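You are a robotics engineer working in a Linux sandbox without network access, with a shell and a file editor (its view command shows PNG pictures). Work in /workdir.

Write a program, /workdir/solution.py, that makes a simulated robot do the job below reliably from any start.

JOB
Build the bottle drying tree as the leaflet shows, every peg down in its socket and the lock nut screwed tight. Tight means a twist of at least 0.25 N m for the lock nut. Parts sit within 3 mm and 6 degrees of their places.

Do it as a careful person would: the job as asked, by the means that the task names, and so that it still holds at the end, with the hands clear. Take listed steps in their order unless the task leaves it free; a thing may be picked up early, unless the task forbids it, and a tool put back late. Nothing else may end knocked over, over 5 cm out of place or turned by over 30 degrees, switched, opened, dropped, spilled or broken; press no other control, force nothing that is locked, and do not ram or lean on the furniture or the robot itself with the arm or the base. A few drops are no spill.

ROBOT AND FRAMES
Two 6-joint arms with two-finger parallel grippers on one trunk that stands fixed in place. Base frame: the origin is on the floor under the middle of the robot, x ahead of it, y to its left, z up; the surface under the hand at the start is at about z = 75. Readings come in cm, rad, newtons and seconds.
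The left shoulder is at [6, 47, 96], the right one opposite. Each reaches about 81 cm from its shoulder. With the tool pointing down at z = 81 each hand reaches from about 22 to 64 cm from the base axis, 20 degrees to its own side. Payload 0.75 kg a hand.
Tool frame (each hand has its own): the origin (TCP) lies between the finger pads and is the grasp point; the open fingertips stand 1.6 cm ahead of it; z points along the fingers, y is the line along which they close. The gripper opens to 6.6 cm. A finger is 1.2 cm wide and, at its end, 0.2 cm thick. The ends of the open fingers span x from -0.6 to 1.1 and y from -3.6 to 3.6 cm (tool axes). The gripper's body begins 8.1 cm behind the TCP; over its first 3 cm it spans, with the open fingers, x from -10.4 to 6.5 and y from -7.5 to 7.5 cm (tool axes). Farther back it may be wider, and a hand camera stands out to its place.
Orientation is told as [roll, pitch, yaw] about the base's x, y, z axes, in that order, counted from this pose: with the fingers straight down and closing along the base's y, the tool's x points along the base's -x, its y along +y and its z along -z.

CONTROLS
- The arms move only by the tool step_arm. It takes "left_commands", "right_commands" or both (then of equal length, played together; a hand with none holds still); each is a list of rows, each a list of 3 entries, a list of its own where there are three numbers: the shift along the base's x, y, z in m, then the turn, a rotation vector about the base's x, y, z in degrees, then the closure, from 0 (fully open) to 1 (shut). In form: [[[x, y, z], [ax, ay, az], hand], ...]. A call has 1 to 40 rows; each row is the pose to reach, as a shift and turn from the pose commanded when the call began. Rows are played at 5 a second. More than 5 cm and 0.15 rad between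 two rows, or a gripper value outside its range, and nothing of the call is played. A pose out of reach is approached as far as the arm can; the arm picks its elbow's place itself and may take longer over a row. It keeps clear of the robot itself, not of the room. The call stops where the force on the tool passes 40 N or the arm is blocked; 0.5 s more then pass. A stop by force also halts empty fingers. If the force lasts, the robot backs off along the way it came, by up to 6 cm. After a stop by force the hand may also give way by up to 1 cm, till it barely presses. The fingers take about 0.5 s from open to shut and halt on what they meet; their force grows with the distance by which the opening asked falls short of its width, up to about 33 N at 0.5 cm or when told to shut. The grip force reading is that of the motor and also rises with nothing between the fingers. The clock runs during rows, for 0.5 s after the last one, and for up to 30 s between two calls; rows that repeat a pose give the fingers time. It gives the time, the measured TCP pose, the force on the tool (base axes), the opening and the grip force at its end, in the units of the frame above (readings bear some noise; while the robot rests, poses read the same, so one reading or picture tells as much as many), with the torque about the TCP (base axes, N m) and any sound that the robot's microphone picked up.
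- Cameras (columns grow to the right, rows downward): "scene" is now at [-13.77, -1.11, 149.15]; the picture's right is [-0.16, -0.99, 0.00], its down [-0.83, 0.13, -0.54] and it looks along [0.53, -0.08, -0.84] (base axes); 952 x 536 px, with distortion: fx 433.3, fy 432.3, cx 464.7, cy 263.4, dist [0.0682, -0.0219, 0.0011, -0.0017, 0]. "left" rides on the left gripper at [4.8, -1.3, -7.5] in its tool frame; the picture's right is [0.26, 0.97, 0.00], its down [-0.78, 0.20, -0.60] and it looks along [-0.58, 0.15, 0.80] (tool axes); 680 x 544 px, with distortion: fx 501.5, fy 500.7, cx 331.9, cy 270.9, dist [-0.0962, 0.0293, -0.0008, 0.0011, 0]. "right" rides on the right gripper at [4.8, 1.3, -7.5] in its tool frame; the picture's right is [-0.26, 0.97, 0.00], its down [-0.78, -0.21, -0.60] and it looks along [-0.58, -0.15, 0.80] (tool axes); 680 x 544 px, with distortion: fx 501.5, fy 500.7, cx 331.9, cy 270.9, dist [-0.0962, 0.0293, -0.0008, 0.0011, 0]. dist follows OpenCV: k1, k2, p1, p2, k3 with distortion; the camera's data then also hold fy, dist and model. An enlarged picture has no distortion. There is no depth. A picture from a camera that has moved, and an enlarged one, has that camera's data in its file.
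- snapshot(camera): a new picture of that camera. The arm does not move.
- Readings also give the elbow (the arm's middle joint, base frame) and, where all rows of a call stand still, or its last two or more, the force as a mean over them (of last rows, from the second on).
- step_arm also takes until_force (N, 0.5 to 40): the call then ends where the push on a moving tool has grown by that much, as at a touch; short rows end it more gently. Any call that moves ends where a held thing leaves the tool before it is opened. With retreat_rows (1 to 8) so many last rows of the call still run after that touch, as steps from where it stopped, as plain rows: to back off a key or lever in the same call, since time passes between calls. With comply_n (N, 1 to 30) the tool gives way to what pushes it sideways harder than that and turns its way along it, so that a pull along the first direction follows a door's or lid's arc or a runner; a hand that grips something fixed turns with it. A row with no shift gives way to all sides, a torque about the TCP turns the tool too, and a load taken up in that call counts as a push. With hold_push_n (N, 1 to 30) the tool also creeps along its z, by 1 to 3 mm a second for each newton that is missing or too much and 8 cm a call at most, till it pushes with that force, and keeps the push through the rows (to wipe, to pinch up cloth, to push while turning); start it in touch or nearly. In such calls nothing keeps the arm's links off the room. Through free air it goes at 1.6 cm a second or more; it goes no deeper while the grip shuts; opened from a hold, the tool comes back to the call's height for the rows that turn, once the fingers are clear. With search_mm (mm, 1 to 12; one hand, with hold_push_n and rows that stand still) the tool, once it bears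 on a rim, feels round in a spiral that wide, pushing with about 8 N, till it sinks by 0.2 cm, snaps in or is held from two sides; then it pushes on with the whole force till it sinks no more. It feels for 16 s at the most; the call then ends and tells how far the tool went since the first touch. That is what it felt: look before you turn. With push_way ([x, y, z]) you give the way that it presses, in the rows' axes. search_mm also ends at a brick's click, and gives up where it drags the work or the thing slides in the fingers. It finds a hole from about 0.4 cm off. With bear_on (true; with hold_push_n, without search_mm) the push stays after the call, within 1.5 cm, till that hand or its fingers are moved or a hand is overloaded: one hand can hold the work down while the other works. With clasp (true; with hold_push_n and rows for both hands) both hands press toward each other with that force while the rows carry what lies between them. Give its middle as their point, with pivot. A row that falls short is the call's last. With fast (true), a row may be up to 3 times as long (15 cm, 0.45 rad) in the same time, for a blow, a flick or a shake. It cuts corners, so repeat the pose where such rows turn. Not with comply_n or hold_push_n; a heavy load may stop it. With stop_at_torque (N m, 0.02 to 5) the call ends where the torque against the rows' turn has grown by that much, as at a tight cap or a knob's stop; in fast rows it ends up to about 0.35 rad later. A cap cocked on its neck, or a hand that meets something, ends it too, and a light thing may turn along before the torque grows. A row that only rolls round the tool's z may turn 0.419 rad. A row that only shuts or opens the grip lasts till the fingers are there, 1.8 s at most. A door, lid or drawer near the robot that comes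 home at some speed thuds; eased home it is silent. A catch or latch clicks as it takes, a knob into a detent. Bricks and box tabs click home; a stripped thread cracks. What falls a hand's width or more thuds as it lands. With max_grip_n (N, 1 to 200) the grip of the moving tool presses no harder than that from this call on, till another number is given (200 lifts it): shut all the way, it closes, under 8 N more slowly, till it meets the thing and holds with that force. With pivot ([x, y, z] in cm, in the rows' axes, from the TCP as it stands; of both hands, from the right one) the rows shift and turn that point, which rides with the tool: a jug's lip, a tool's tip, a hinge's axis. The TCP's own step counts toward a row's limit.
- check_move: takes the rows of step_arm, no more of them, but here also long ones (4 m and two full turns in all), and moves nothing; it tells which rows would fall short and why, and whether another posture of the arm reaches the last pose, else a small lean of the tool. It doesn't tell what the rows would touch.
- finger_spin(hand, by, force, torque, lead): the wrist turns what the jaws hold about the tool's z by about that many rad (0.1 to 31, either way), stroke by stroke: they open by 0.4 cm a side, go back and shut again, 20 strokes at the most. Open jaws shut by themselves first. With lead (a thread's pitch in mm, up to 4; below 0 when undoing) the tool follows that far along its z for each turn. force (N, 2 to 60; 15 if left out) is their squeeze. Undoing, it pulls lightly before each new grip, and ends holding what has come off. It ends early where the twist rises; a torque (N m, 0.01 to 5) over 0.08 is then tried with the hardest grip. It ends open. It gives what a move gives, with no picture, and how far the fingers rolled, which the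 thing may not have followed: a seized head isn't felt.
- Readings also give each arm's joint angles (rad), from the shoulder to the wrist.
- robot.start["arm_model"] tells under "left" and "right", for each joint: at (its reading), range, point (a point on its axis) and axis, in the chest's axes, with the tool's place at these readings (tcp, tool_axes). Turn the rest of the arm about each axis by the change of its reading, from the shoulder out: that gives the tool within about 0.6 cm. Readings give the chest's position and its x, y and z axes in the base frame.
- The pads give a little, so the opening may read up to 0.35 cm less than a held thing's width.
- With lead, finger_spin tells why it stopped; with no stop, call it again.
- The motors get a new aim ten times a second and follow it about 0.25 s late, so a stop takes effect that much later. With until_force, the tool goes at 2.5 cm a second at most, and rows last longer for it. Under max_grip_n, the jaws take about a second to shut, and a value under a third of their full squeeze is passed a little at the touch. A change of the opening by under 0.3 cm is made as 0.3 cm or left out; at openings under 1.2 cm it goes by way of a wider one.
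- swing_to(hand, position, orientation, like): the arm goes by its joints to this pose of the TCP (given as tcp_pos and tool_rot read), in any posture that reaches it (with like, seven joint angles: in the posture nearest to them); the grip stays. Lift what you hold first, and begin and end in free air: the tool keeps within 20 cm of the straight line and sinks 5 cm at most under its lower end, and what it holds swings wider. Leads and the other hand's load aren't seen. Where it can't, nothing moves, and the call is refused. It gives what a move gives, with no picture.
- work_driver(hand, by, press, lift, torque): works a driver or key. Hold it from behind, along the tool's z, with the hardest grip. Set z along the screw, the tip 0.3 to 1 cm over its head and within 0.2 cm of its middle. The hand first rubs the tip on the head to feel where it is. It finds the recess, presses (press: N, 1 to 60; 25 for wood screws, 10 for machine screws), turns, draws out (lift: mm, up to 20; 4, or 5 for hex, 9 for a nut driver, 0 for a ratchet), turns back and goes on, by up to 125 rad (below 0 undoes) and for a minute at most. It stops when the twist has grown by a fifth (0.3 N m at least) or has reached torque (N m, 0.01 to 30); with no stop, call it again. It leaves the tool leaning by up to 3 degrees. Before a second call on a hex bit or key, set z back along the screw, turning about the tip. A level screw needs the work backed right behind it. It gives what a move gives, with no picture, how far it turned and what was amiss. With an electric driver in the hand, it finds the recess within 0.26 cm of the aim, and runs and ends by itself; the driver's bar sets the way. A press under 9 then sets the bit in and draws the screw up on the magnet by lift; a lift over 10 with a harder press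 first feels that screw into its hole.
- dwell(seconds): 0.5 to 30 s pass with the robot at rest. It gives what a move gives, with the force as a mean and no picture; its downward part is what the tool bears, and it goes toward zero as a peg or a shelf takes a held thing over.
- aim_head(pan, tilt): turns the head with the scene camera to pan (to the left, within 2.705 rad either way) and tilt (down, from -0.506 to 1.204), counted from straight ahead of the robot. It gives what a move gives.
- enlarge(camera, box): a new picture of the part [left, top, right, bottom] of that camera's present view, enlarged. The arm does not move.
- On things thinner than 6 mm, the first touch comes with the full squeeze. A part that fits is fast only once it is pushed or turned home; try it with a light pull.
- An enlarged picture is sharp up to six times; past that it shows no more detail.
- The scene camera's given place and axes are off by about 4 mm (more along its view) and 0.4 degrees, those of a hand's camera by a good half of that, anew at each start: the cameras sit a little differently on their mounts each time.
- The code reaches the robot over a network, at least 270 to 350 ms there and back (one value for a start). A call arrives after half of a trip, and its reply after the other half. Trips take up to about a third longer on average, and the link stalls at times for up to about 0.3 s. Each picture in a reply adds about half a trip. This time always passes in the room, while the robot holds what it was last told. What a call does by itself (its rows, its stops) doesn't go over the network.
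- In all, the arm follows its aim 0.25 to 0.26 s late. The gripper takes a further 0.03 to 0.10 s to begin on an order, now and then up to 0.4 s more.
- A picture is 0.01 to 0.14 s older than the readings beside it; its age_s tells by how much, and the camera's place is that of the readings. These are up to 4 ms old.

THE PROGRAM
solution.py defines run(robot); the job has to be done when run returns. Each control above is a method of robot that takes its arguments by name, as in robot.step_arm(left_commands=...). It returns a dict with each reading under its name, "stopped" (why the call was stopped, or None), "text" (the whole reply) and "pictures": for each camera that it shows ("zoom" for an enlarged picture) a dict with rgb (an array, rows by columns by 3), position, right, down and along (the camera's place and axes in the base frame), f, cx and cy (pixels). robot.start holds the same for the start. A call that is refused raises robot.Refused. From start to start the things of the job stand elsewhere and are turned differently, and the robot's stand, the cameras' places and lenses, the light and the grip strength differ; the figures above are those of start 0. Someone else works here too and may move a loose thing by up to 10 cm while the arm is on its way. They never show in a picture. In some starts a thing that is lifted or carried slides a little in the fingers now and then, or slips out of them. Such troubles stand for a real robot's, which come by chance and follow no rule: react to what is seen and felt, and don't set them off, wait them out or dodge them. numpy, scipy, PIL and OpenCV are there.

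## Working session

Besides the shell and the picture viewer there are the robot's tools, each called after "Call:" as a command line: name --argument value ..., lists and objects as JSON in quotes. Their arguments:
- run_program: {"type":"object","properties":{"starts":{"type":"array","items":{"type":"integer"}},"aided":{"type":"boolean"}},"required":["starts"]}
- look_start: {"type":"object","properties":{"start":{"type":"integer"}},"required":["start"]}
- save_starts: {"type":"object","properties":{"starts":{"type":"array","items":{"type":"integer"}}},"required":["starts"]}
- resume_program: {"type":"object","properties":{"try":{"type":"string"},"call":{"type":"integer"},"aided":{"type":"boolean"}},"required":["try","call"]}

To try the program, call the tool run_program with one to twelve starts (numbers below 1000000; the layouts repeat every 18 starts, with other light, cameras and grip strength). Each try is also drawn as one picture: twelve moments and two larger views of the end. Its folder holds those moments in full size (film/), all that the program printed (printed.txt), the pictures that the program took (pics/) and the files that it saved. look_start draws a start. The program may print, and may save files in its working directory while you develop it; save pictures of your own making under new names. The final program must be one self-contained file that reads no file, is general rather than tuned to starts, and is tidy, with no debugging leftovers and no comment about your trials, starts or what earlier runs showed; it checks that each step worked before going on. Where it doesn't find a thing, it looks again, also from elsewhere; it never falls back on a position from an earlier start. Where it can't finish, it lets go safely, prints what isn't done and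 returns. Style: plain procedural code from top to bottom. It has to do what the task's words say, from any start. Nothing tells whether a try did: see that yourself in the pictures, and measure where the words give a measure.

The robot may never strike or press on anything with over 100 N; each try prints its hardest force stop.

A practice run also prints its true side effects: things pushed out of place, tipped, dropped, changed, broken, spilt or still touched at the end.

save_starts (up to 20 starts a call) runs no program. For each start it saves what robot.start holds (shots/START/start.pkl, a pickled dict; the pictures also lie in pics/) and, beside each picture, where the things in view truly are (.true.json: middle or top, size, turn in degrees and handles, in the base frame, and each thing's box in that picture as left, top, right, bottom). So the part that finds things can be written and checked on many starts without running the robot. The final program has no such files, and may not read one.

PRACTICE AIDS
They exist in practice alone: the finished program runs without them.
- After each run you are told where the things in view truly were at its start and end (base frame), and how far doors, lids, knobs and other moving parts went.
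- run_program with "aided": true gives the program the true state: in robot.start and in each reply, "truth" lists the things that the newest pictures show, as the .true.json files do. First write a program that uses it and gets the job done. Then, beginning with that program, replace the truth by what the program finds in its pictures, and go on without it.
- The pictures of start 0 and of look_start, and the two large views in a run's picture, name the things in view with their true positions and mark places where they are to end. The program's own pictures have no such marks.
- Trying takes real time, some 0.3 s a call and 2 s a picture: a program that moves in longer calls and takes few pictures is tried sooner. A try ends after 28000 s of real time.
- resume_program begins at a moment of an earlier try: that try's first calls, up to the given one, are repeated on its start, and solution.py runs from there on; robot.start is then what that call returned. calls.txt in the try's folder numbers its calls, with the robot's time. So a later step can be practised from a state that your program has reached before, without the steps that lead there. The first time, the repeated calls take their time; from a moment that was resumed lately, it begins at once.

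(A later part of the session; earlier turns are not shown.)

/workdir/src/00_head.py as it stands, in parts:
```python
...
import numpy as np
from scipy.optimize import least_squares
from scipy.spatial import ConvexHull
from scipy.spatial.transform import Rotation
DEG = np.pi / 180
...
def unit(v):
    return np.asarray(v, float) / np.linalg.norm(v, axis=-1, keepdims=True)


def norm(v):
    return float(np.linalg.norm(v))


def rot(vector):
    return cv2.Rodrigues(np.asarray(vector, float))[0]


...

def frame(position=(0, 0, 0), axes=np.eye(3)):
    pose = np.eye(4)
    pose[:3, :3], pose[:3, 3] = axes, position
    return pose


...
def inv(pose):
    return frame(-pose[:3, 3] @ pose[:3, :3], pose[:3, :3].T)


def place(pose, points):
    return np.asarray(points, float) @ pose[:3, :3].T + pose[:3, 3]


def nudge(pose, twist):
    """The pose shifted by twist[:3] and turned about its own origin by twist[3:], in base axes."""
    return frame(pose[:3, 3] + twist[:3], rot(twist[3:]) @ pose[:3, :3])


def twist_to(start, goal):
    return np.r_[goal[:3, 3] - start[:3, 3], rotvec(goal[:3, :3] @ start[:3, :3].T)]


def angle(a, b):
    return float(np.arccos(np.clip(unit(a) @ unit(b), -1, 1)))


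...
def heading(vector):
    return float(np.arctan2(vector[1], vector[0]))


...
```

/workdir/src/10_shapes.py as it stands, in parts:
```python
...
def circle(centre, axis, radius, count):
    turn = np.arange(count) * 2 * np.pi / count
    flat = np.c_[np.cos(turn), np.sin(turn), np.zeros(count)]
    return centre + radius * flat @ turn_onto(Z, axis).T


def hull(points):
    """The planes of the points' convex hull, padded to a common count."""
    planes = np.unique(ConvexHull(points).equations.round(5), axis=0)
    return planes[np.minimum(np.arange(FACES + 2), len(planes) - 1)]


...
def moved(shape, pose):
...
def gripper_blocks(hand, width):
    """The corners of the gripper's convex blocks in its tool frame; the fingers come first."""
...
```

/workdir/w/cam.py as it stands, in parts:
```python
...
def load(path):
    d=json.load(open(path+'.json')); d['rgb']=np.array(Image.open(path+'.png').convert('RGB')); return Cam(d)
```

```bash
cd /workdir; mkdir -p old; cp src/20_vision.py old/20_vision_v0.py
cat > src/15_arm_model.py <<'E'


# ---------------------------------------------------------------- the arms' model

SIDE = {"left": -1, "right": 1}
UPPER, BEND, FORE, HAND = 30.59, 0.1974, 30.0, 19.98
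LOWEST = np.array([-2.9, -1.7, 0.25, -2.95, 0.28, -2.95])
HIGHEST = np.array([2.9, 1.17, 2.75, 2.95, 2.1, 2.95])
TOOL_DOWN = np.diag([-1.0, 1.0, -1.0])


def shoulder(hand):
    return np.array([6.0, -47.0 * SIDE[hand], 96.0])


def links(hand, joints):
    """The tool's pose, and each joint's axis and a point on it."""
    swing = rot(Z * SIDE[hand] * joints[0])
    fore = swing @ rot(Y * (joints[1] + joints[2]))
    rolled = fore @ rot(Z * SIDE[hand] * joints[3])
    axes = rolled @ rot(Y * joints[4]) @ rot(Z * SIDE[hand] * joints[5])
    elbow = shoulder(hand) + UPPER * (swing @ rot(Y * (joints[1] + BEND)))[:, 2]
    wrist = elbow + FORE * fore[:, 2]
    ways = [SIDE[hand] * Z, swing[:, 1], swing[:, 1], SIDE[hand] * fore[:, 2], rolled[:, 1], SIDE[hand] * axes[:, 2]]
    return frame(wrist + HAND * axes[:, 2], axes), np.array(ways), np.array([shoulder(hand)] * 2 + [elbow] + [wrist] * 3)


def forward(hand, joints):
    return links(hand, joints)[0]


def backward(hand, pose):
    """The joint angles for a tool pose, with the elbow up and the wrist bent forward."""
    wrist = pose[:3, 3] - HAND * pose[:3, 2] - shoulder(hand)
    bend = np.arccos(np.clip((wrist @ wrist - UPPER ** 2 - FORE ** 2) / (2 * UPPER * FORE), -1, 1))
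    lift = np.arctan2(norm(wrist[:2]), wrist[2]) - np.arctan2(FORE * np.sin(bend), UPPER + FORE * np.cos(bend))
    rest = (rot(Z * heading(wrist)) @ rot(Y * (lift + bend))).T @ pose[:3, :3]
    return np.array([SIDE[hand] * heading(wrist), lift - BEND, bend + BEND, SIDE[hand] * heading(rest[:, 2]),
                     np.arccos(np.clip(rest[2, 2], -1, 1)), SIDE[hand] * np.arctan2(rest[2, 1], -rest[2, 0])])


def tool_axes(azimuth, tilt):
    """The fingers point down, lifted by tilt toward the azimuth, and close level; the camera is below."""
    return rot(Z * azimuth) @ rot(Y * (np.pi - tilt))


def weight_torques(hand, joints):
    """How hard the arm's own weight turns each joint, in N m."""
    tool, ways, points = links(hand, joints)
    masses = np.array([0.8, 0.6, 1.0])
    middles = np.array([(points[1] + points[2]) / 2, (points[2] + points[3]) / 2, points[3] + 9 * tool[:3, 2]])
    return np.array([0.0981 * masses[first:] @ np.cross(middles[first:] - point, -Z) @ way
                     for first, way, point in zip((0, 0, 1, 2, 2, 2), ways, points)])


def friction_lag(hand, joints, ways):
    """How far each joint's aim has to lie from the joint to keep it going this way (+1 or -1)."""
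    torques = weight_torques(hand, joints)
    sag = -torques * np.array([0, 0.0025, 0.002, 0, 0.005, 0])
    drag = np.array([0.004, 0.004, 0.005, 0.006, 0.009, 0.005]) + np.abs(torques) * np.array([0, 0.002, 0.002, 0, 0, 0])
    return sag + ways * drag
E
cat > src/18_belief.py <<'E'


# ---------------------------------------------------------------- what is believed
# One Kalman filter holds the arms' joint errors, the cameras' mounts and the poses of all things.
# An item has six numbers in it: a shift and a turn from its anchor, which rides on its parent.

def doubt(shift, turn, axes=np.eye(3)):
    """A pose's covariance from its errors along (cm) and about (degrees) the given axes."""
    both = np.kron(np.eye(2), axes[:3, :3])
    return both @ np.diag(np.r_[np.ones(3) * shift, np.ones(3) * turn * DEG] ** 2) @ both.T


def new_slot(job, cov):
    count = len(job["mean"])
    job["mean"], job["cov"] = np.r_[job["mean"], np.zeros(6)], block_diag(job["cov"], cov)
    return slice(count, count + 6)


def clear_slot(job, slot, cov):
    job["mean"][slot], job["cov"][slot], job["cov"][:, slot] = 0, 0, 0
    job["cov"][slot, slot] = cov


def new_item(job, parent, anchor, cov, **fields):
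    return dict(fields, parent=parent, anchor=anchor, slot=new_slot(job, cov))


def attach(job, item, parent, pose, cov):
    """Starts the item anew at this pose, riding on the parent."""
    item.update(parent=parent, anchor=inv(pose_of(job, parent)) @ pose)
    clear_slot(job, item["slot"], cov)


def loosen(job, item, cov):
    job["cov"][item["slot"], item["slot"]] += cov


def joint_error(job, arm):
    return job["mean"][arm["offset"]] + job["mean"][arm["wobble"]]


def joints_of(job, arm):
    return arm["read"] + joint_error(job, arm)


def pose_of(job, item):
    if item is None:
        return np.eye(4)
    if "hand" in item:
        return forward(item["hand"], joints_of(job, item))
    twist = job["mean"][item["slot"]]
    return pose_of(job, item["parent"]) @ item["anchor"] @ frame(twist[:3], rot(twist[3:]))


def screws(job, item):
    """How the item moves (at the base's origin, and its turn) with each of the filter's numbers."""
    if item is None:
        return np.zeros((6, len(job["mean"])))
    if "hand" in item:
        motion = screws(job, None)
        _, ways, points = links(item["hand"], joints_of(job, item))
        motion[:, item["offset"]] = motion[:, item["wobble"]] = np.c_[np.cross(points, ways), ways].T
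        return motion
    motion = screws(job, item["parent"])
    ways = (pose_of(job, item["parent"]) @ item["anchor"])[:3, :3].T
    motion[:, item["slot"]] = np.block([[ways, 0 * ways], [np.cross(pose_of(job, item)[:3, 3], ways), ways]]).T
    return motion


def scatter(job, item, other, point):
    """The error to expect, along each base axis, between two items at a point."""
    motion = screws(job, item) - screws(job, other)
    motion = motion[:3] + np.cross(motion[3:].T, point).T
    return np.sqrt(np.diag(motion @ job["cov"] @ motion.T))
E
python3 - <<'E'
s=open('/workdir/src/00_head.py').read()
s=s.replace("from scipy.optimize import least_squares\n","from scipy.linalg import block_diag\n")
open('/workdir/src/00_head.py','w').write(s)
E
cat > src/20_vision.py <<'E'


# ---------------------------------------------------------------- fitting shapes to pictures

def told_pose(picture):
    left, _, right = np.linalg.svd(np.array([picture["right"], picture["down"], picture["along"]]).T)
    return frame(picture["position"], left @ right)


def make_view(job, camera, picture):
    """A picture as seen from the camera's mount, with the solids of the arms that stand in the way."""
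    rgb = np.asarray(picture["rgb"])
    turn = camera["told"][:3, :3].T @ told_pose(picture)[:3, :3] if "dist" not in picture else np.eye(3)
    return {"camera": camera, "turn": frame(axes=turn), "rgb": rgb,
            "soft": cv2.GaussianBlur(rgb.astype(np.float32), (0, 0), 0.9),
            "focal": np.array([picture["f"], picture.get("fy", picture["f"])]),
            "centre": np.array([picture["cx"], picture["cy"]]),
            "dist": np.array(picture.get("dist", np.zeros(5)), float),
            "screens": np.concatenate([arm_solids(job, arm, camera["parent"] is arm) for arm in job["arms"].values()]),
            "pose": pose_of(job, camera) @ frame(axes=turn)}


def arm_solids(job, arm, fingers_only):
    tool, _, points = links(arm["hand"], joints_of(job, arm))
    blocks = [place(tool, block) for block in gripper_blocks(arm["hand"], arm["width"])]
    for a, b in zip(points[1:3], points[2:4]):
        blocks.append(np.vstack([circle(end, unit(b - a), 4, 6) for end in (a, b)]))
    return np.array([hull(block) for block in (blocks[:2] if fingers_only else blocks)])


def project(view, points):
    """The points' pixels and depths."""
    local = place(inv(view["pose"]), np.atleast_2d(points))
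    depth = np.maximum(local[:, 2], 1e-3)
    x, y = np.clip(local[:, :2] / depth[:, None], -1.8, 1.8).T
    k1, k2, p1, p2, k3 = view["dist"]
    r2 = x * x + y * y
    gain = 1 + k1 * r2 + k2 * r2 ** 2 + k3 * r2 ** 3
    bent = np.c_[x * gain + 2 * p1 * x * y + p2 * (r2 + 2 * x * x), y * gain + 2 * p2 * x * y + p1 * (r2 + 2 * y * y)]
    return bent * view["focal"] + view["centre"], depth


def sight_line(view, pixel):
    matrix = np.array([[view["focal"][0], 0, view["centre"][0]], [0, view["focal"][1], view["centre"][1]], Z])
    flat = cv2.undistortPoints(np.array([[pixel]], float), matrix, view["dist"])[0, 0]
    return view["pose"][:3, :3] @ unit([*flat, 1])


def at_height(view, pixel, z):
    eye, way = view["pose"][:3, 3], sight_line(view, pixel)
    return eye + way * (z - eye[2]) / way[2]


def inside(view, pixels, border=4):
    return np.all((pixels > border) & (pixels < np.array(view["rgb"].shape[1::-1]) - 1 - border), axis=-1)


def hidden(points, eye, solids):
    """Which points have a solid between them and the eye."""
    near = np.einsum("spk,nk->snp", solids[..., :3], points) + solids[:, None, :, 3] + 0.02
    far = (solids[..., :3] @ eye + solids[..., 3] + 0.02)[:, None]
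    cross = near / np.where(np.abs(near - far) < 1e-9, 1e-9, near - far)
    enter = np.where(near > far, cross, 0).max(2, initial=0)
    leave = np.where(near <= far, cross, 1).min(2, initial=1)
    return np.any(enter < leave, axis=0)


def outline(view, shape, pose, keep=slice(None)):
    """A shape's edge samples in the view: points, pixels, normals, depths and lengths in pixels."""
    edges = shape["edges"][keep]
    points, along, radius = place(pose, edges[:, :3]), edges[:, 3:6] @ pose[:3, :3].T, edges[:, 6:7]
    to_eye = view["pose"][:3, 3] - points
    to_eye -= along * np.sum(to_eye * along, 1, keepdims=True)
    reach = np.linalg.norm(to_eye, axis=1, keepdims=True) + 1e-9
    cosine = np.minimum(np.abs(radius) / reach, 1)
    points = points + (np.abs(radius) * cosine * to_eye + radius * np.sqrt(1 - cosine ** 2) * np.cross(along, to_eye)) / reach
    pixels, depth = project(view, points)
    run = (project(view, points + 0.01 * along)[0] - pixels) * 100
    length = np.linalg.norm(run, axis=1) + 1e-9
    return points, pixels, run[:, ::-1] * [1, -1] / length[:, None], depth, length * edges[:, 7]


def in_front(job, view, thing):
    """The solids that may hide some of the thing: its own, the arms' and those of things in line with it."""
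    eye, solids, cones = view["pose"][:3, 3], [view["screens"]], []
    others = [thing] + [other for other in job["things"] if other is not thing]
    for other in others:
        pose, balls = pose_of(job, other), other["shape"]["balls"][:, :3]
        middle = place(pose, balls.mean(0)) - eye
        cones.append((middle, np.arcsin(min(1, (np.linalg.norm(balls - balls.mean(0), axis=1).max() + 1) / norm(middle)))))
        if angle(middle, cones[0][0]) < cones[-1][1] + cones[0][1]:
            solids.append(moved(other["shape"], pose)["solids"])
    return np.concatenate(solids)


def shown(job, view, thing):
    """The numbers of the thing's edge samples that the view shows."""
    points, pixels, _, depth, _ = outline(view, thing["shape"], pose_of(job, thing))
    keep = np.flatnonzero(inside(view, pixels) & (depth > 2))
    return keep[~hidden(points[keep], view["pose"][:3, 3], in_front(job, view, thing))] if len(keep) else keep


def pixel_pull(view, points, pixels, ways, depth):
    """How far each pixel goes along its way as its point is moved by a screw."""
    pull = np.c_[ways * view["focal"], -np.sum(ways * (pixels - view["centre"]), 1)] / depth[:, None]
    pull = pull @ view["pose"][:3, :3].T
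    return np.c_[pull, np.cross(points, pull)]


def sample(image, pixels):
    pixels = pixels.astype(np.float32)
    return cv2.remap(image, pixels[..., 0], pixels[..., 1], cv2.INTER_LINEAR, borderMode=cv2.BORDER_REPLICATE)


def seek_edges(view, pixels, normals, spread):
    """For each sample: how far along its normal the likeliest edge lies, and how clear it is (0 to 1)."""
    half = int(2.5 * spread) + 3
    steps = np.arange(-half, half + 1.0)
    line = pixels[:, None] + steps[:, None] * normals[:, None]
    across = (normals[:, ::-1] * [1.5, -1.5])[:, None]
    middle, before, after = (sample(view["soft"], line + side * across) for side in (0, -1, 1))
    light = cv2.blur(middle.mean(2), (9, 1))[:, 1:-1] + 25
    profile = (middle + before + after) / 3
    slope = np.linalg.norm(profile[:, 2:] - profile[:, :-2], axis=2) / light
    slant = np.linalg.norm(after - before, axis=2)[:, 1:-1] / light
    centre, left, right = slope[:, 1:-1], slope[:, :-2], slope[:, 2:]
    clear = np.clip(centre - 0.8 * slant[:, 1:-1] - 0.03, 0, None)
    clear = np.where((centre >= left) & (centre > right), clear / (clear + 0.1), 0)
    best = np.argmax(clear * np.exp(-0.5 * (steps[2:-2] / spread) ** 2), axis=1)
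    at = np.arange(len(best)), best
    shift = 0.5 * (right[at] - left[at]) / np.maximum(2 * centre[at] - left[at] - right[at], 1e-6)
    return steps[2:-2][best] + np.clip(shift, -0.5, 0.5), clear[at]


def edge_maps(view):
    """For eight directions of an edge's normal, how much each pixel looks like such an edge; at half size."""
    if "maps" not in view:
        light = cv2.blur(view["soft"].mean(2), (9, 9))[..., None] + 25
        du, dv = (cv2.Sobel(view["soft"], -1, *order, scale=0.25) / light for order in ((1, 0), (0, 1)))
        uu, uv, vv = (du * du).sum(2), (du * dv).sum(2), (dv * dv).sum(2)
        maps = []
        for turn in np.arange(8) * np.pi / 8:
            c, s = np.float32(np.cos(turn)), np.float32(np.sin(turn))
            across = np.sqrt(np.maximum(c * c * uu + 2 * c * s * uv + s * s * vv, 0))
            along = np.sqrt(np.maximum(uu + vv - across ** 2, 0))
            edge = (across - 1.5 * along).clip(-0.1, None) / (across + along + 0.15)
            maps.append(cv2.GaussianBlur(edge, (0, 0), 1.8)[::2, ::2])
        view["maps"] = np.array(maps)
    return view["maps"]


def follow(job, views):
    for view in views:
        view["pose"] = pose_of(job, view["camera"]) @ view["turn"]


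def search(job, view, things, cov):
    """Tries the things' outlines wherever the doubt lets them be, and moves the belief to the best place.

    Gives the score there and the doubt that is left."""
    samples = []
    for thing in things:
        points, pixels, normals, depth, length = outline(view, thing["shape"], pose_of(job, thing), shown(job, view, thing))
        motion = screws(job, thing) - screws(job, view["camera"])
        pulls = np.stack([pixel_pull(view, points, pixels, way + 0 * pixels, depth) @ motion for way in np.eye(2)], 1)
        samples.append((pixels, normals, length, pulls))
    pixels, normals, length, pulls = (np.concatenate(part) for part in zip(*samples))
    if len(pixels) < 8:
        return 0.0, cov
    few = np.searchsorted(np.cumsum(length), (np.arange(200) + 0.5) / 200 * length.sum())
    pixels, normals, pulls = pixels[few], normals[few], pulls[few]
    spread = pulls @ np.linalg.cholesky(cov)
    common, own = spread.mean(0), spread - spread.mean(0)
    wander = common @ common.T + 4 * np.eye(2)
    reach = int(min(1.6 * np.sqrt(np.linalg.eigvalsh(wander)[1]), 70))
    bend = np.sqrt(np.mean(np.sum(np.einsum("nk,nkm->nm", normals, own) ** 2, 1)))
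    draws = np.random.default_rng(0).normal(size=(int(min(1 + bend ** 3, 300)), own.shape[2]))
    draws[0] = 0
    shifts = 2 * np.stack(np.mgrid[-reach:reach + 1, -reach:reach + 1][::-1], -1)
    odds = np.float32(-0.004 * np.einsum("vui,ij,vuj->vu", shifts, np.linalg.inv(wander), shifts))
    maps = np.pad(edge_maps(view), ((0, 0), (reach, reach), (reach, reach)))
    bins = np.round(np.arctan2(normals[:, 1], normals[:, 0]) * 8 / np.pi).astype(int) % 8
    best, gaps = -1.0, None
    for draw in draws:
        bent, scores = pixels + own @ draw, np.zeros_like(odds)
        seen = inside(view, bent, 1)
        for (u, v), way in zip(np.round(bent[seen] / 2).astype(int), bins[seen]):
            scores += maps[way, v:v + 2 * reach + 1, u:u + 2 * reach + 1]
        scores = scores / len(bins) + odds
        if scores.max() > best:
            best, gaps = float(scores.max()), bent - pixels + shifts.reshape(-1, 2)[scores.argmax()]
    rows = np.einsum("nk,nkm->nm", normals, pulls) / 20
    gain = np.linalg.solve(rows @ cov @ rows.T + np.eye(len(rows)), rows @ cov).T
    job["mean"] = job["mean"] + gain @ np.sum(gaps * normals, 1) / 20
    cov = cov - gain @ rows @ cov
    return best, (cov + cov.T) / 2


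def fit(job, views, groups, spreads=(5, 4, 3, 2, 1.5, 1.2)):
    """Finds the belief under which the edges of the things meet those in the views.

    The groups of things are searched for one after the other. The filter stays as it is till
    the result is adopted. Each thing gets its "match": the share of its edges in view that were met."""
    prior, cov, things = job["mean"].copy(), job["cov"], [thing for group in groups for thing in group]
    for view in views:
        for group in groups:
            follow(job, views)
            cov = search(job, view, group, cov)[1]
    stiff = np.linalg.inv(job["cov"])
    for turn, spread in enumerate(spreads):
        follow(job, views)
        if turn % 3 == 0:
            pairs = [(view, thing, keep) for view in views for thing in things for keep in [shown(job, view, thing)] if len(keep)]
        terms = []
        for view, thing, keep in pairs:
            points, pixels, normals, depth, length = outline(view, thing["shape"], pose_of(job, thing), keep)
            terms.append((screws(job, thing) - screws(job, view["camera"]), pixel_pull(view, points, pixels, normals, depth),
                          length, *seek_edges(view, pixels, normals, spread)))
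        step = np.zeros(len(prior))
        for _ in range(4):
            total, pull = stiff.copy(), stiff @ (prior - job["mean"])
            for motion, rows, length, gap, clear in terms:
                miss = (gap - rows @ (motion @ step)) / (0.6 * spread)
                trust = clear * np.minimum(length / 15, 1) / (1 + miss ** 2) ** 2 / (0.6 * spread) ** 2
                total += motion.T @ (rows.T @ (rows * trust[:, None])) @ motion
                pull += motion.T @ (rows.T @ (gap * trust))
            step = np.linalg.solve(total, pull)
        job["mean"] = job["mean"] + step
    for thing in things:
        mine = [term[2:] for term, pair in zip(terms, pairs) if pair[1] is thing]
        thing["seen"] = sum(length.sum() for length, _, _ in mine)
        met = sum(length @ (np.minimum(clear * 2, 1) * (np.abs(gap) < 1.8)) for length, gap, clear in mine)
        thing["match"] = met / max(thing["seen"], 1)
    cov = np.linalg.inv(total)
    result = {"mean": job["mean"], "cov": (cov + cov.T) / 2, "surprise": (job["mean"] - prior) @ stiff @ (job["mean"] - prior)}
    job["mean"] = prior
    follow(job, views)
    return result


def adopt(job, result):
    job["mean"], job["cov"] = result["mean"], result["cov"]
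E
cat > src/30_motion.py <<'E'


# ---------------------------------------------------------------- moving the arms
# Joint angles are the true ones unless they are called "read" or "aim".

WOBBLE = np.diag(np.array([0.001, 0.0015, 0.0015, 0.002, 0.002, 0.002]) ** 2)
OPENING = 6.6


class Trouble(Exception):
    """A step has not worked."""


def read_pose(reply, hand):
    return frame(reply[hand + "_tcp_pos"], Rotation.from_euler("xyz", reply[hand + "_tool_rot"]).as_matrix() @ TOOL_DOWN)


def take_in(job, reply):
    for hand, arm in job["arms"].items():
        read = np.array(reply[hand + "_joint angles"])[[0, 1, 3, 4, 5, 6]]
        if np.abs(read - arm["read"]).max() > 0.05:
            clear_slot(job, arm["wobble"], WOBBLE)
        elif np.any(read != arm["read"]):
            job["cov"][arm["wobble"], arm["wobble"]] += np.diag((read != arm["read"]) * 0.0005 ** 2)
        arm.update(read=read, width=reply[hand + "_grip_width"])
    job["reply"] = reply
    return reply


def new_job(robot):
    job = {"robot": robot, "mean": np.zeros(0), "cov": np.zeros((0, 0)), "things": [], "arms": {}, "cameras": {}}
    for hand in SIDE:
        arm = job["arms"][hand] = {
            "hand": hand, "read": np.zeros(6), "aim": None, "ways": np.ones(6), "lag": np.zeros((2, 6)), "closure": 0.0,
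            "offset": new_slot(job, np.diag((np.array([1, 1, 1, 3, 3, 3]) * DEG) ** 2)), "wobble": new_slot(job, WOBBLE)}
        mount = inv(read_pose(robot.start, hand)) @ told_pose(robot.start["pictures"][hand])
        job["cameras"][hand] = new_item(job, arm, mount, doubt(0.15, 0.25))
    job["cameras"]["scene"] = new_item(job, None, np.eye(4), doubt([0.35, 0.35, 0.6], 0.4))
    take_in(job, robot.start)
    return job


def look(job, name, around=None, radius=0.0):
    """A view of that camera; given a point, an enlarged one that reaches by the radius round it."""
    camera = job["cameras"][name]
    if around is None:
        return make_view(job, camera, job["robot"].snapshot(camera=name)["pictures"][name])
    whole = job["overview"]
    follow(job, [whole])
    pixel, depth = project(whole, around)
    size = np.array(whole["rgb"].shape[1::-1])
    half = size / 2 * np.clip(2 * radius * whole["focal"][1] / depth[0] / size[1], 1 / 6, 1)
    middle = np.clip(pixel[0], half, size - half)
    box = [int(value) for value in (*(middle - half), *(middle + half))]
    return make_view(job, camera, job["robot"].enlarge(camera=name, box=box)["pictures"]["zoom"])


def aim_head(job, pan, tilt):
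    take_in(job, job["robot"].aim_head(pan=pan, tilt=tilt))
    picture, camera = job["robot"].snapshot(camera="scene")["pictures"]["scene"], job["cameras"]["scene"]
    camera["anchor"] = camera["told"] = told_pose(picture)
    job["overview"] = make_view(job, camera, picture)


def aim_for(job, arm, joints, ways):
    learnt = np.where(ways > 0, arm["lag"][0], arm["lag"][1])
    return joints - joint_error(job, arm) + friction_lag(arm["hand"], joints, ways) + learnt


def swing(job, arm, joints):
    """Goes through free air by the robot's own planning, after which the arm's aim is known."""
    arm["ways"] = np.where(joints > joints_of(job, arm), 1.0, -1.0)
    aim = aim_for(job, arm, joints, arm["ways"])
    pose = forward(arm["hand"], aim)
    take_in(job, job["robot"].swing_to(
        hand=arm["hand"], position=pose[:3, 3].tolist(), like=np.insert(aim, 2, 0).tolist(),
        orientation=Rotation.from_matrix(pose[:3, :3] @ TOOL_DOWN).as_euler("xyz").tolist()))
    arm["aim"] = aim


def play(job, arm, aims, **options):
    """Plays joint aims as rows, with more rows between those that lie too far apart."""
    hand, rows = arm["hand"], []
    for start, end in zip([arm["aim"], *aims], aims):
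        step = twist_to(forward(hand, start), forward(hand, end))
        count = int(max(norm(step[:3]) / 4.4, norm(step[3:]) / 0.135)) + 1
        rows += list(np.linspace(start, end, count + 1)[1:])
    for batch in np.array_split(rows, (len(rows) - 1) // 40 + 1):
        twists = [twist_to(forward(hand, arm["aim"]), forward(hand, aim)) for aim in batch]
        commands = [[(twist[:3] / 100).tolist(), (twist[3:] / DEG).tolist(), arm["closure"]] for twist in twists]
        reply = take_in(job, job["robot"].step_arm(**{hand + "_commands": commands}, **options))
        arm["aim"] = batch[-1]
        if reply["stopped"]:
            arm["aim"], arm["unsure"] = arm["read"].copy(), True
            raise Trouble(f"the {hand} arm was stopped: {reply['stopped']}")


def glide(job, arm, path, free=True, rest=1, **options):
    """Follows joint angles, one set a row, leading each joint by its friction. In free air it learns that lead."""
    aims, last, moving = [], joints_of(job, arm), np.zeros(6, bool)
    for joints in path:
        going = np.abs(joints - last) > 0.0012
        arm["ways"] = np.where(going, np.sign(joints - last), arm["ways"])
        last, moving = np.where(going, joints, last), moving | going
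        aims.append(np.where(moving, aim_for(job, arm, joints, arm["ways"]), arm["aim"]))
    play(job, arm, aims + aims[-1:] * rest, **options)
    if free:
        miss = np.clip(path[-1] - joints_of(job, arm), -0.01, 0.01) * moving
        arm["lag"] += 0.7 * miss * [arm["ways"] > 0, arm["ways"] < 0]


def line(job, arm, goal, pace=0.6, start=None):
    """The joint angles along a straight way to a pose, pace cm a row."""
    start = pose_of(job, arm) if start is None else start
    twist = twist_to(start, goal)
    count = int(max(norm(twist[:3]), 25 * norm(twist[3:])) / pace) + 1
    return [backward(arm["hand"], nudge(start, twist * (i + 1) / count)) for i in range(count)]


def settle(job, arm, goal, within=0.1, point=(0, 0, 0), tries=6):
    """Corrects the arm till a point of the tool is that near to where the goal has it; gives the miss."""
    for attempt in range(tries + 1):
        pose = pose_of(job, arm)
        miss = max(norm(place(pose, point) - place(goal, point)), 8 * norm(twist_to(pose, goal)[3:]))
        if miss < within or attempt == tries:
            return miss
        glide(job, arm, line(job, arm, goal, 1.0))


def set_grip(job, arm, width, **options):
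    arm["closure"] = float(np.clip(1 - width / OPENING, 0, 1))
    play(job, arm, [arm["aim"]] * 2, **options)
E
cat > build.sh <<'E'
#!/bin/sh
# ./build.sh [dev files...]  -> solution.py
cd /workdir; cat src/[0-9]*.py "$@" > solution.py; python3 -m py_compile solution.py && wc -l solution.py
E
chmod +x build.sh
cat > w/e4.py <<'E'

import pickle
np.set_printoptions(precision=2,suppress=True,linewidth=200)
def run(robot):
    job=new_job(robot); log=[]
    for h,arm in job["arms"].items():
        swing(job,arm,backward(h,frame([28,-58*SIDE[h],108],tool_axes(-0.4*SIDE[h],0))))
    aim_head(job,-0.1,0.8)
    for p in ([50,-38,77],[50,-10,80],[48,20,78]):
        look(job,"scene",p,22)
    rng=np.random.default_rng(int(abs(robot.start['left_tcp_pos'][0])*100))
    for h,arm in job["arms"].items():
        for k in range(7):
            while True:
                p=np.array([rng.uniform(28,45),-SIDE[h]*rng.uniform(12,45),rng.uniform(92,108)])
                if h=='right': p[2]=rng.uniform(88,108); p[1]=rng.uniform(-50,-25)
                az=heading(p-shoulder(h))+rng.uniform(-.6,.6); goal=frame(p,tool_axes(az,rng.uniform(0,.8)))
                q=backward(h,goal)
                if np.all(q>LOWEST) and np.all(q<HIGHEST) and q[2]>.6: break
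            path=list(np.linspace(joints_of(job,arm),q,14)[1:])
            def rec(tag): log.append((h,tag,arm['aim'].copy(),arm['read'].copy(),arm['ways'].copy(),q.copy())); return norm(pose_of(job,arm)[:3,3]-goal[:3,3])
            glide(job,arm,path); e=[rec('far')]
            for i in range(3):
                glide(job,arm,line(job,arm,goal,1.0)); e.append(rec('fix'))
            goal=goal@frame([0,0,3]); q=backward(h,goal)
            glide(job,arm,line(job,arm,goal,0.5)); e.append(rec('line'))
            take_in(job,robot.dwell(seconds=1.0)); e.append(rec('dwell'))
            print(h,np.array(e),arm['lag'].ravel()*1000)
        swing(job,arm,backward(h,frame([28,-58*SIDE[h],108],tool_axes(-0.4*SIDE[h],0))))
    pickle.dump(log,open('log.pkl','wb'))
E
./build.sh w/e4.py; cat > w/t.py <<'E'
exec(open('solution.py').read())
for s in range(3):
  d=pickle.load(open(f'shots/{s}/start.pkl','rb'))
  for h in SIDE:
    q=np.array(d[h+'_joint angles'])[[0,1,3,4,5,6]]
    print(twist_to(forward(h,q),read_pose(d,h))*[1,1,1,57,57,57], (backward(h,read_pose(d,h))-q)*1000, weight_torques(h,q), friction_lag(h,q,np.ones(6))*1000)
E
python3 w/t.py; cat runs/006_start0/pics/*zoom.json | head -c 700
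```

```text
752 solution.py
[-0.03 -0.03  0.02 -0.02 -0.1   0.08] [-0.53 -2.08  1.88  1.3  -0.99  0.53] [ 0.    5.22  3.7  -0.   -0.03  0.  ] [4.   1.39 5.   6.   9.17 5.  ]
[-0.01 -0.08  0.05  0.04 -0.02 -0.11] [-1.27 -2.59  1.54  0.17  0.27  0.73] [ 0.    5.5   3.77  0.   -0.01 -0.  ] [4.   1.25 5.   6.   9.05 5.  ]
[-0.01  0.06  0.01 -0.02 -0.08  0.11] [-0.34 -2.78  3.41 -0.9  -1.86  1.56] [ 0.    6.07  3.81 -0.   -0.01  0.  ] [4.   0.96 5.   6.   9.06 5.  ]
[-0.05 -0.    0.01 -0.07  0.07 -0.07] [ 0.83 -0.   -0.45  0.28  2.2   2.  ] [ 0.    6.43  3.79  0.   -0.01  0.  ] [4.   0.79 5.   6.   9.04 5.  ]
[-0.09  0.01  0.02  0.05 -0.03  0.13] [-1.77 -2.67  2.59 -0.29 -0.94  0.54] [ 0.    5.2   3.79  0.   -0.03 -0.  ] [4.   1.4  5.   6.   9.16 5.  ]
[-0.04 -0.06 -0.   -0.11  0.   -0.06] [ 0.21 -1.44  2.16 -1.33  0.62  1.35] [ 0.    6.32  3.81  0.   -0.01 -0.  ] [4.   0.84 5.   6.   9.04 5.  ]
{"position": [-12.37, 0.84, 151.09], "right": [0.1005, -0.9949, 0.0], "down": [-0.6798, -0.0686, -0.7302], "along": [0.7265, 0.0734, -0.6832], "f": 1202.3, "cx": 638.5, "cy": 261.4, "age_s": 0.031}{"position": [-12.37, 0.84, 151.09], "right": [0.1005, -0.9949, 0.0], "down": [-0.6798, -0.0686, -0.7302], "along": [0.7265, 0.0734, -0.6832], "f": 1202.3, "cx": 638.5, "cy": 261.4, "age_s": 0.024}{"position": [-12.37, 0.84, 151.09], "right": [0.1005, -0.9949, 0.0], "down": [-0.6798, -0.0686, -0.7302], "along": [0.7265, 0.0734, -0.6832], "f": 1202.3, "cx": 638.5, "cy": 261.4, "age_s": 0.043}{"position": [-12.37, 0.84, 151.09], "right": [0.1005, -0.9949, 0.0], "down": [-0.6798, -0.0686, -0.7302], "a
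```

```bash
cd /workdir; python3 - <<'E'
import re
def sub(f,a,b):
    s=open(f).read(); assert a in s,(f,a); open(f,'w').write(s.replace(a,b))
sub('src/15_arm_model.py','30.59, 0.1974, 30.0, 19.98','30.585, 0.196, 30.0, 19.98')
sub('src/30_motion.py','''read = np.array(reply[hand + "_joint angles"])[[0, 1, 3, 4, 5, 6]]''','read = backward(hand, read_pose(reply, hand))')
sub('src/30_motion.py','''        elif np.any(read != arm["read"]):
            job["cov"][arm["wobble"], arm["wobble"]] += np.diag((read != arm["read"]) * 0.0005 ** 2)''','''        else:
            job["cov"][arm["wobble"], arm["wobble"]] += np.diag(np.minimum(np.abs(read - arm["read"]), 0.0005) ** 2)''')
sub('src/30_motion.py','camera["anchor"] = camera["told"] = told_pose','camera["anchor"] = told_pose')
sub('src/20_vision.py','''    turn = camera["told"][:3, :3].T @ told_pose(picture)[:3, :3] if "dist" not in picture else np.eye(3)\n''','')
sub('src/20_vision.py','"turn": frame(axes=turn), ','')
sub('src/20_vision.py',' @ frame(axes=turn)}','}')
sub('src/20_vision.py',' @ view["turn"]','')
E
./build.sh w/e4.py; python3 w/t.py
```

```text
751 solution.py
[ 0.01 -0.    0.02 -0.02 -0.1   0.08] [-0.53 -0.68  0.31  1.3  -0.83  0.53] [ 0.    5.21  3.7  -0.   -0.03  0.  ] [4.   1.4  5.   6.   9.17 5.  ]
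[ 0.02 -0.05  0.05  0.04 -0.02 -0.11] [-1.27 -1.11 -0.13  0.17  0.45  0.73] [ 0.    5.49  3.77  0.   -0.01 -0.  ] [4.   1.25 5.   6.   9.05 5.  ]
[ 0.02  0.03  0.   -0.02 -0.08  0.11] [-0.34 -1.3   1.75 -0.9  -1.68  1.56] [ 0.    6.06  3.81 -0.   -0.01  0.  ] [4.   0.97 5.   6.   9.06 5.  ]
[-0.03  0.03 -0.   -0.07  0.07 -0.07] [ 0.83  1.45 -2.08  0.28  2.37  2.  ] [ 0.    6.42  3.79  0.   -0.01  0.  ] [4.   0.79 5.   6.   9.04 5.  ]
[-0.06  0.04  0.02  0.05 -0.03  0.13] [-1.77 -1.23  0.98 -0.29 -0.77  0.54] [ 0.    5.2   3.79  0.   -0.03 -0.  ] [4.   1.4  5.   6.   9.16 5.  ]
[-0.01 -0.03 -0.02 -0.11  0.   -0.06] [ 0.21  0.02  0.51 -1.33  0.8   1.35] [ 0.    6.31  3.81  0.   -0.01 -0.  ] [4.   0.84 5.   6.   9.04 5.  ]
```

Call:
run_program --starts '[0,1,2,3,4,5,6,7,8,9,10,11]'

```text
start 0: the program ran to its end; ended at 173 s after 93 calls; force stops 0; side effects: none; picture: runs/007_start0/film.png
truly, at the start (base frame, cm): spacer ring middle [36.2, -35.2, 77.2], turned -86.0 degrees; peg hub middle [52.6, -30.1, 78.5], turned -17.0 degrees; long peg middle [49.0, 24.2, 81.9], turned -90.0 degrees; long peg middle [49.0, 19.8, 81.9], turned -90.0 degrees; long peg middle [49.0, 15.4, 81.9], turned -90.0 degrees; long peg middle [49.0, 11.0, 81.9], turned -90.0 degrees; spacer ring middle [28.9, -36.9, 77.2], turned -143.0 degrees; peg hub middle [50.6, -50.6, 77.7], turned -110.0 degrees; long peg middle [54.5, 24.2, 81.9], turned -90.0 degrees; long peg middle [54.5, 19.8, 81.9], turned -90.0 degrees; long peg middle [54.5, 15.4, 81.9], turned -90.0 degrees; long peg middle [54.5, 11.0, 81.9], turned -90.0 degrees; spacer ring middle [62.6, -36.7, 77.2], turned -103.0 degrees; peg hub middle [34.1, -50.8, 77.7], turned 116.0 degrees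; short peg middle [39.5, 24.2, 80.2], turned -90.0 degrees; short peg middle [39.5, 19.8, 80.2], turned -90.0 degrees
truly, at the end (base frame, cm): spacer ring middle [36.2, -35.2, 77.2], turned -86.0 degrees; peg hub middle [52.6, -30.1, 78.5], turned -17.0 degrees; long peg middle [49.0, 24.2, 81.9], turned -90.0 degrees; long peg middle [49.0, 19.8, 81.9], turned -90.0 degrees; long peg middle [49.0, 15.4, 81.9], turned -90.0 degrees; long peg middle [49.0, 11.0, 81.9], turned -90.0 degrees; spacer ring middle [28.9, -36.9, 77.2], turned -143.0 degrees; peg hub middle [50.6, -50.6, 77.7], turned -110.0 degrees; long peg middle [54.5, 24.2, 81.9], turned -90.0 degrees; long peg middle [54.5, 19.8, 81.9], turned -90.0 degrees; long peg middle [54.5, 15.4, 81.9], turned -90.0 degrees; long peg middle [54.5, 11.0, 81.9], turned -90.0 degrees; spacer ring middle [62.6, -36.7, 77.2], turned -103.0 degrees; peg hub middle [34.1, -50.8, 77.7], turned 116.0 degrees; short peg middle [39.5, 24.2, 80.2], turned -90.0 degrees; short peg middle [39.5, 19.8, 80.2], turned -90.0 degrees
left [0.34 0.18 0.06 0.05 0.08 0.13] [-3.02  0.07 -4.16 -0.96 -1.12 -6.24  0.39 -5.06  1.76  5.74  3.73  3.68]
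left [0.06 0.3  0.08 0.23 0.12 0.15] [ -0.04  -2.52  -4.16  -2.71 -10.66  -4.94   0.28  -4.82   7.44   5.06   5.22   1.01]
left [0.12 0.09 0.21 0.13 0.12 0.13] [-1.69 -3.02 -4.84 -3.44 -7.1  -3.46  3.21 -4.67  6.73  2.38  6.49  4.78]
left [0.13 0.06 0.15 0.09 0.16 0.18] [ -0.12   2.57  -8.09   0.88  -4.29 -10.46   1.9   -4.73   6.6    9.38   7.27  -0.52]
left [0.32 0.05 0.09 0.08 0.13 0.11] [ 0.89 -3.89 -3.03 -5.8  -2.58  0.79  3.49 -5.36  6.41 -8.17  3.43  2.6 ]
left [0.11 0.28 0.22 0.05 0.26 0.32] [-0.61 -5.17 -5.78 -5.09 -6.11 -2.88  1.   -5.17 11.46 -2.75  1.77  2.03]
left [0.31 0.08 0.17 0.11 0.11 0.08] [-0.54 -2.37 -7.62 -2.63 -4.28 -1.26  0.05 -8.28 10.99  1.9   7.97 -0.48]
right [0.63 0.39 0.29 0.09 0.14 0.14] [ -0.97  -2.59  -1.48  -3.05  -6.59  -6.67  -1.06 -11.36   7.     5.35   1.53   3.09]
right [0.24 0.19 0.03 0.14 0.14 0.22] [-0.92 -0.14 -3.19 -7.4  -5.26  0.33  3.77 -7.18  7.48  2.89  1.8   0.07]
right [0.21 0.13 0.14 0.1  0.29 0.36] [-1.68 -2.71 -1.95 -4.91 -4.82  1.19  3.4  -5.05  5.02  5.52  4.8   0.15]
right [0.14 0.16 0.07 0.17 0.11 0.14] [-0.17  1.02 -1.81  0.4  -3.89 -5.81  3.36 -4.88  2.49  5.52  3.38 -2.55]
right [0.31 0.06 0.11 0.08 0.06 0.09] [ -3.19   1.94  -1.25  -4.86 -11.73   0.43   5.17  -7.11  10.67   8.22   1.37  -1.22]
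right [0.47 0.14 0.13 0.17 0.15 0.18] [ -1.72   1.59  -5.86  -5.79  -5.48  -1.78   2.93 -10.29   7.62   4.62  10.11   3.52]
right [0.12 0.1  0.13 0.09 0.15 0.1 ] [-2.31 -0.13 -1.78 -6.21 -5.48  2.08  4.32 -6.93  6.16 -1.32  3.96  3.13]

start 1: the program ran to its end; ended at 177 s after 93 calls; force stops 0; side effects: none; picture: runs/007_start1/film.png
truly, at the start (base frame, cm): spacer ring middle [31.1, -12.2, 77.2], turned -19.0 degrees; peg hub middle [54.0, -24.8, 78.5], turned -90.0 degrees; long peg middle [49.0, 29.2, 81.9], turned -90.0 degrees; long peg middle [49.0, 24.8, 81.9], turned -90.0 degrees; long peg middle [49.0, 20.4, 81.9], turned -90.0 degrees; long peg middle [49.0, 16.0, 81.9], turned -90.0 degrees; spacer ring middle [45.5, -25.6, 77.2], turned -110.0 degrees; peg hub middle [52.8, -40.6, 78.5], turned -134.0 degrees; long peg middle [54.5, 29.2, 81.9], turned -90.0 degrees; long peg middle [54.5, 24.8, 81.9], turned -90.0 degrees; long peg middle [54.5, 20.4, 81.9], turned -90.0 degrees; long peg middle [54.5, 16.0, 81.9], turned -90.0 degrees; spacer ring middle [30.2, -31.5, 77.2], turned 123.0 degrees; peg hub middle [36.7, -42.2, 78.5], turned 93.0 degrees; short peg middle [39.5, 29.2, 80.2], turned -90.0 degrees; short peg middle [39.5, 24.8, 80.2], turned -90.0 degrees
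truly, at the end (base frame, cm): spacer ring middle [31.1, -12.2, 77.2], turned -19.0 degrees; peg hub middle [54.0, -24.8, 78.5], turned -90.0 degrees; long peg middle [49.0, 29.2, 81.9], turned -90.0 degrees; long peg middle [49.0, 24.8, 81.9], turned -90.0 degrees; long peg middle [49.0, 20.4, 81.9], turned -90.0 degrees; long peg middle [49.0, 16.0, 81.9], turned -90.0 degrees; spacer ring middle [45.5, -25.6, 77.2], turned -110.0 degrees; peg hub middle [52.8, -40.6, 78.5], turned -134.0 degrees; long peg middle [54.5, 29.2, 81.9], turned -90.0 degrees; long peg middle [54.5, 24.8, 81.9], turned -90.0 degrees; long peg middle [54.5, 20.4, 81.9], turned -90.0 degrees; long peg middle [54.5, 16.0, 81.9], turned -90.0 degrees; spacer ring middle [30.2, -31.5, 77.2], turned 123.0 degrees; peg hub middle [36.7, -42.2, 78.5], turned 93.0 degrees; short peg middle [39.5, 29.2, 80.2], turned -90.0 degrees; short peg middle [39.5, 24.8, 80.2], turned -90.0 degrees
left [0.38 0.21 0.32 0.36 0.25 0.3 ] [-2.45  1.06 -6.99 -3.25 -4.43 -1.59  1.24 -5.08 10.    2.67 10.09  1.72]
left [0.41 0.22 0.23 0.12 0.09 0.19] [-2.01 -2.69 -4.97 -6.37 -4.52 -0.94  3.31 -7.65 12.32  2.52  6.97  4.94]
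left [0.2  0.08 0.04 0.23 0.22 0.17] [-2.01 -3.24 -3.24  0.94 -7.63 -8.85 -2.52 -6.11  6.76  9.52  6.13 -5.32]
left [0.12 0.17 0.04 0.09 0.28 0.23] [ 7.93  0.24 -2.75 -0.35 -1.02  3.4   2.61 -6.05  8.63 -0.56  4.2  -4.02]
left [0.26 0.22 0.14 0.23 0.19 0.24] [ 0.3  -2.74 -2.51  3.34 -4.37 -0.41  5.24 -8.35 10.55  6.44 -0.73 -1.19]
left [0.33 0.15 0.1  0.21 0.09 0.03] [-0.72 -4.41 -4.05 -1.14 -7.1   1.71  2.77 -7.35  7.25  2.42  4.96  3.  ]
left [0.26 0.19 0.2  0.13 0.17 0.1 ] [-2.11 -3.43 -5.57 -6.03 -7.96 -8.91  0.5  -9.59  5.29 11.04 11.43  3.24]
right [0.45 0.25 0.14 0.14 0.16 0.15] [-3.72 -2.1  -4.06 -2.25 -7.89  5.43  3.19 -4.37  6.98 -3.9   5.35 -0.25]
right [0.09 0.06 0.19 0.09 0.09 0.09] [-4.94 -2.46 -2.62 -1.87 -7.76  1.32  2.52 -5.55  7.29  0.02  4.58 -0.15]
right [0.08 0.06 0.22 0.05 0.13 0.13] [ 0.56 -1.03 -4.19 -3.31 -7.01  0.46  3.77 -4.71  9.16  0.02  3.76  4.94]
right [0.14 0.17 0.06 0.12 0.16 0.21] [ 0.56 -1.6  -3.94 -5.43 -4.41  0.4   1.1  -7.77  6.58  5.79  5.48  0.55]
right [0.15 0.06 0.12 0.08 0.09 0.15] [-1.45  0.58 -4.15 -1.94 -4.34 -0.23  1.6  -7.98  6.59  9.61  8.37  1.44]
right [0.1  0.09 0.14 0.1  0.26 0.31] [-0.56 -2.86 -2.89 -2.07 -8.57 -0.58  1.59 -7.36  7.01  4.    4.43  1.64]
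right [0.18 0.09 0.06 0.09 0.13 0.11] [-2.4  -3.28 -3.94 -5.62 -8.07 -1.64  2.18 -7.51  9.04  6.23  4.92  1.28]

start 2: the program ran to its end; ended at 179 s after 93 calls; force stops 0; side effects: none; picture: runs/007_start2/film.png
truly, at the start (base frame, cm): spacer ring middle [52.2, -29.7, 77.2], turned 97.0 degrees; peg hub middle [71.0, -41.2, 78.5], turned -6.0 degrees; long peg middle [59.0, 29.2, 81.9], turned -90.0 degrees; long peg middle [59.0, 24.8, 81.9], turned -90.0 degrees; long peg middle [59.0, 20.4, 81.9], turned -90.0 degrees; long peg middle [59.0, 16.0, 81.9], turned -90.0 degrees; spacer ring middle [59.5, -21.8, 77.2], turned 98.0 degrees; peg hub middle [58.0, -46.8, 77.3], turned -5.0 degrees; long peg middle [64.5, 29.2, 81.9], turned -90.0 degrees; long peg middle [64.5, 24.8, 81.9], turned -90.0 degrees; long peg middle [64.5, 20.4, 81.9], turned -90.0 degrees; long peg middle [64.5, 16.0, 81.9], turned -90.0 degrees; spacer ring middle [60.6, -33.1, 77.2], turned -1.0 degrees; peg hub middle [43.5, -42.2, 78.5], turned 48.0 degrees; short peg middle [49.5, 29.2, 80.2], turned -90.0 degrees; short peg middle [49.5, 24.8, 80.2], turned -90.0 degrees
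truly, at the end (base frame, cm): spacer ring middle [52.2, -29.7, 77.2], turned 97.0 degrees; peg hub middle [71.0, -41.2, 78.5], turned -6.0 degrees; long peg middle [59.0, 29.2, 81.9], turned -90.0 degrees; long peg middle [59.0, 24.8, 81.9], turned -90.0 degrees; long peg middle [59.0, 20.4, 81.9], turned -90.0 degrees; long peg middle [59.0, 16.0, 81.9], turned -90.0 degrees; spacer ring middle [59.5, -21.8, 77.2], turned 98.0 degrees; peg hub middle [58.0, -46.8, 77.3], turned -5.0 degrees; long peg middle [64.5, 29.2, 81.9], turned -90.0 degrees; long peg middle [64.5, 24.8, 81.9], turned -90.0 degrees; long peg middle [64.5, 20.4, 81.9], turned -90.0 degrees; long peg middle [64.5, 16.0, 81.9], turned -90.0 degrees; spacer ring middle [60.6, -33.1, 77.2], turned -1.0 degrees; peg hub middle [43.5, -42.2, 78.5], turned 48.0 degrees; short peg middle [49.5, 29.2, 80.2], turned -90.0 degrees; short peg middle [49.5, 24.8, 80.2], turned -90.0 degrees
left [0.2  0.11 0.07 0.03 0.13 0.2 ] [ -1.55  -3.36  -0.59  -1.4   -3.55 -11.03   0.25  -1.46   3.57   8.16   5.59   2.91]
left [0.11 0.05 0.38 0.36 0.1  0.08] [-2.19 -2.83 -5.65 -1.93  0.06 -4.2   0.59 -2.27  8.68  6.57  8.29  0.79]
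left [0.24 0.14 0.05 0.04 0.16 0.1 ] [-2.24 -5.29 -3.46 -1.32 -4.5  -2.19  0.59 -7.    7.86  6.91  4.21 -0.15]
left [0.08 0.06 0.15 0.1  0.07 0.06] [-2.4  -2.94 -3.95 -1.32 -3.14 -4.23  2.63 -6.65  4.9   3.65  6.34  3.68]
left [0.19 0.08 0.06 0.07 0.17 0.14] [-2.47 -2.84 -6.18  0.26  0.59 -4.23  0.33 -7.03 10.57  3.65  9.41 -0.29]
left [0.16 0.08 0.06 0.09 0.12 0.07] [-1.03 -2.53 -0.67  0.26 -2.36  5.18  1.37 -5.49 10.57 -0.9   1.63 -0.29]
left [0.16 0.16 0.12 0.23 0.1  0.11] [-1.72 -4.88 -1.74  0.57 -5.47  5.08  2.86 -7.15  9.87 -2.64  4.61  2.34]
right [0.3  0.32 0.16 0.13 0.11 0.04] [-1.65  0.67 -3.23 -0.46 -2.3  -5.52 -0.45 -4.83  6.77  7.37  3.48 -3.38]
right [0.22 0.02 0.17 0.07 0.11 0.14] [-1.03 -2.31 -3.32  0.1  -6.07 -4.9  -0.72 -5.97  5.92  4.2   4.86 -3.64]
right [0.14 0.06 0.04 0.07 0.14 0.18] [-0.51 -0.22 -3.78 -4.99 -4.31 -3.8   3.03 -5.22  4.55  1.48  3.58 -3.2 ]
right [0.16 0.04 0.1  0.16 0.26 0.32] [-0.82  3.16 -7.26 -2.89 -2.34  0.33 -2.16 -7.14  4.46  1.52  7.77 -4.64]
right [0.29 0.13 0.04 0.15 0.16 0.16] [-1.05 -1.56 -6.02 -2.2  -3.36  5.23  1.91 -5.93  6.05 -4.71  3.57  1.48]
right [0.1  0.05 0.12 0.01 0.08 0.13] [-1.37 -1.   -6.26 -6.58 -5.53  2.34  2.9  -7.87  6.05  2.29  8.08  7.21]
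right [0.06 0.08 0.1  0.05 0.26 0.29] [-2.52 -1.7  -7.93  2.15 -4.04 -1.8   1.11 -6.31  5.35  4.01  8.37 -6.79]

start 3: the program ran to its end; ended at 177 s after 93 calls; force stops 0; side effects: none; picture: runs/007_start3/film.png
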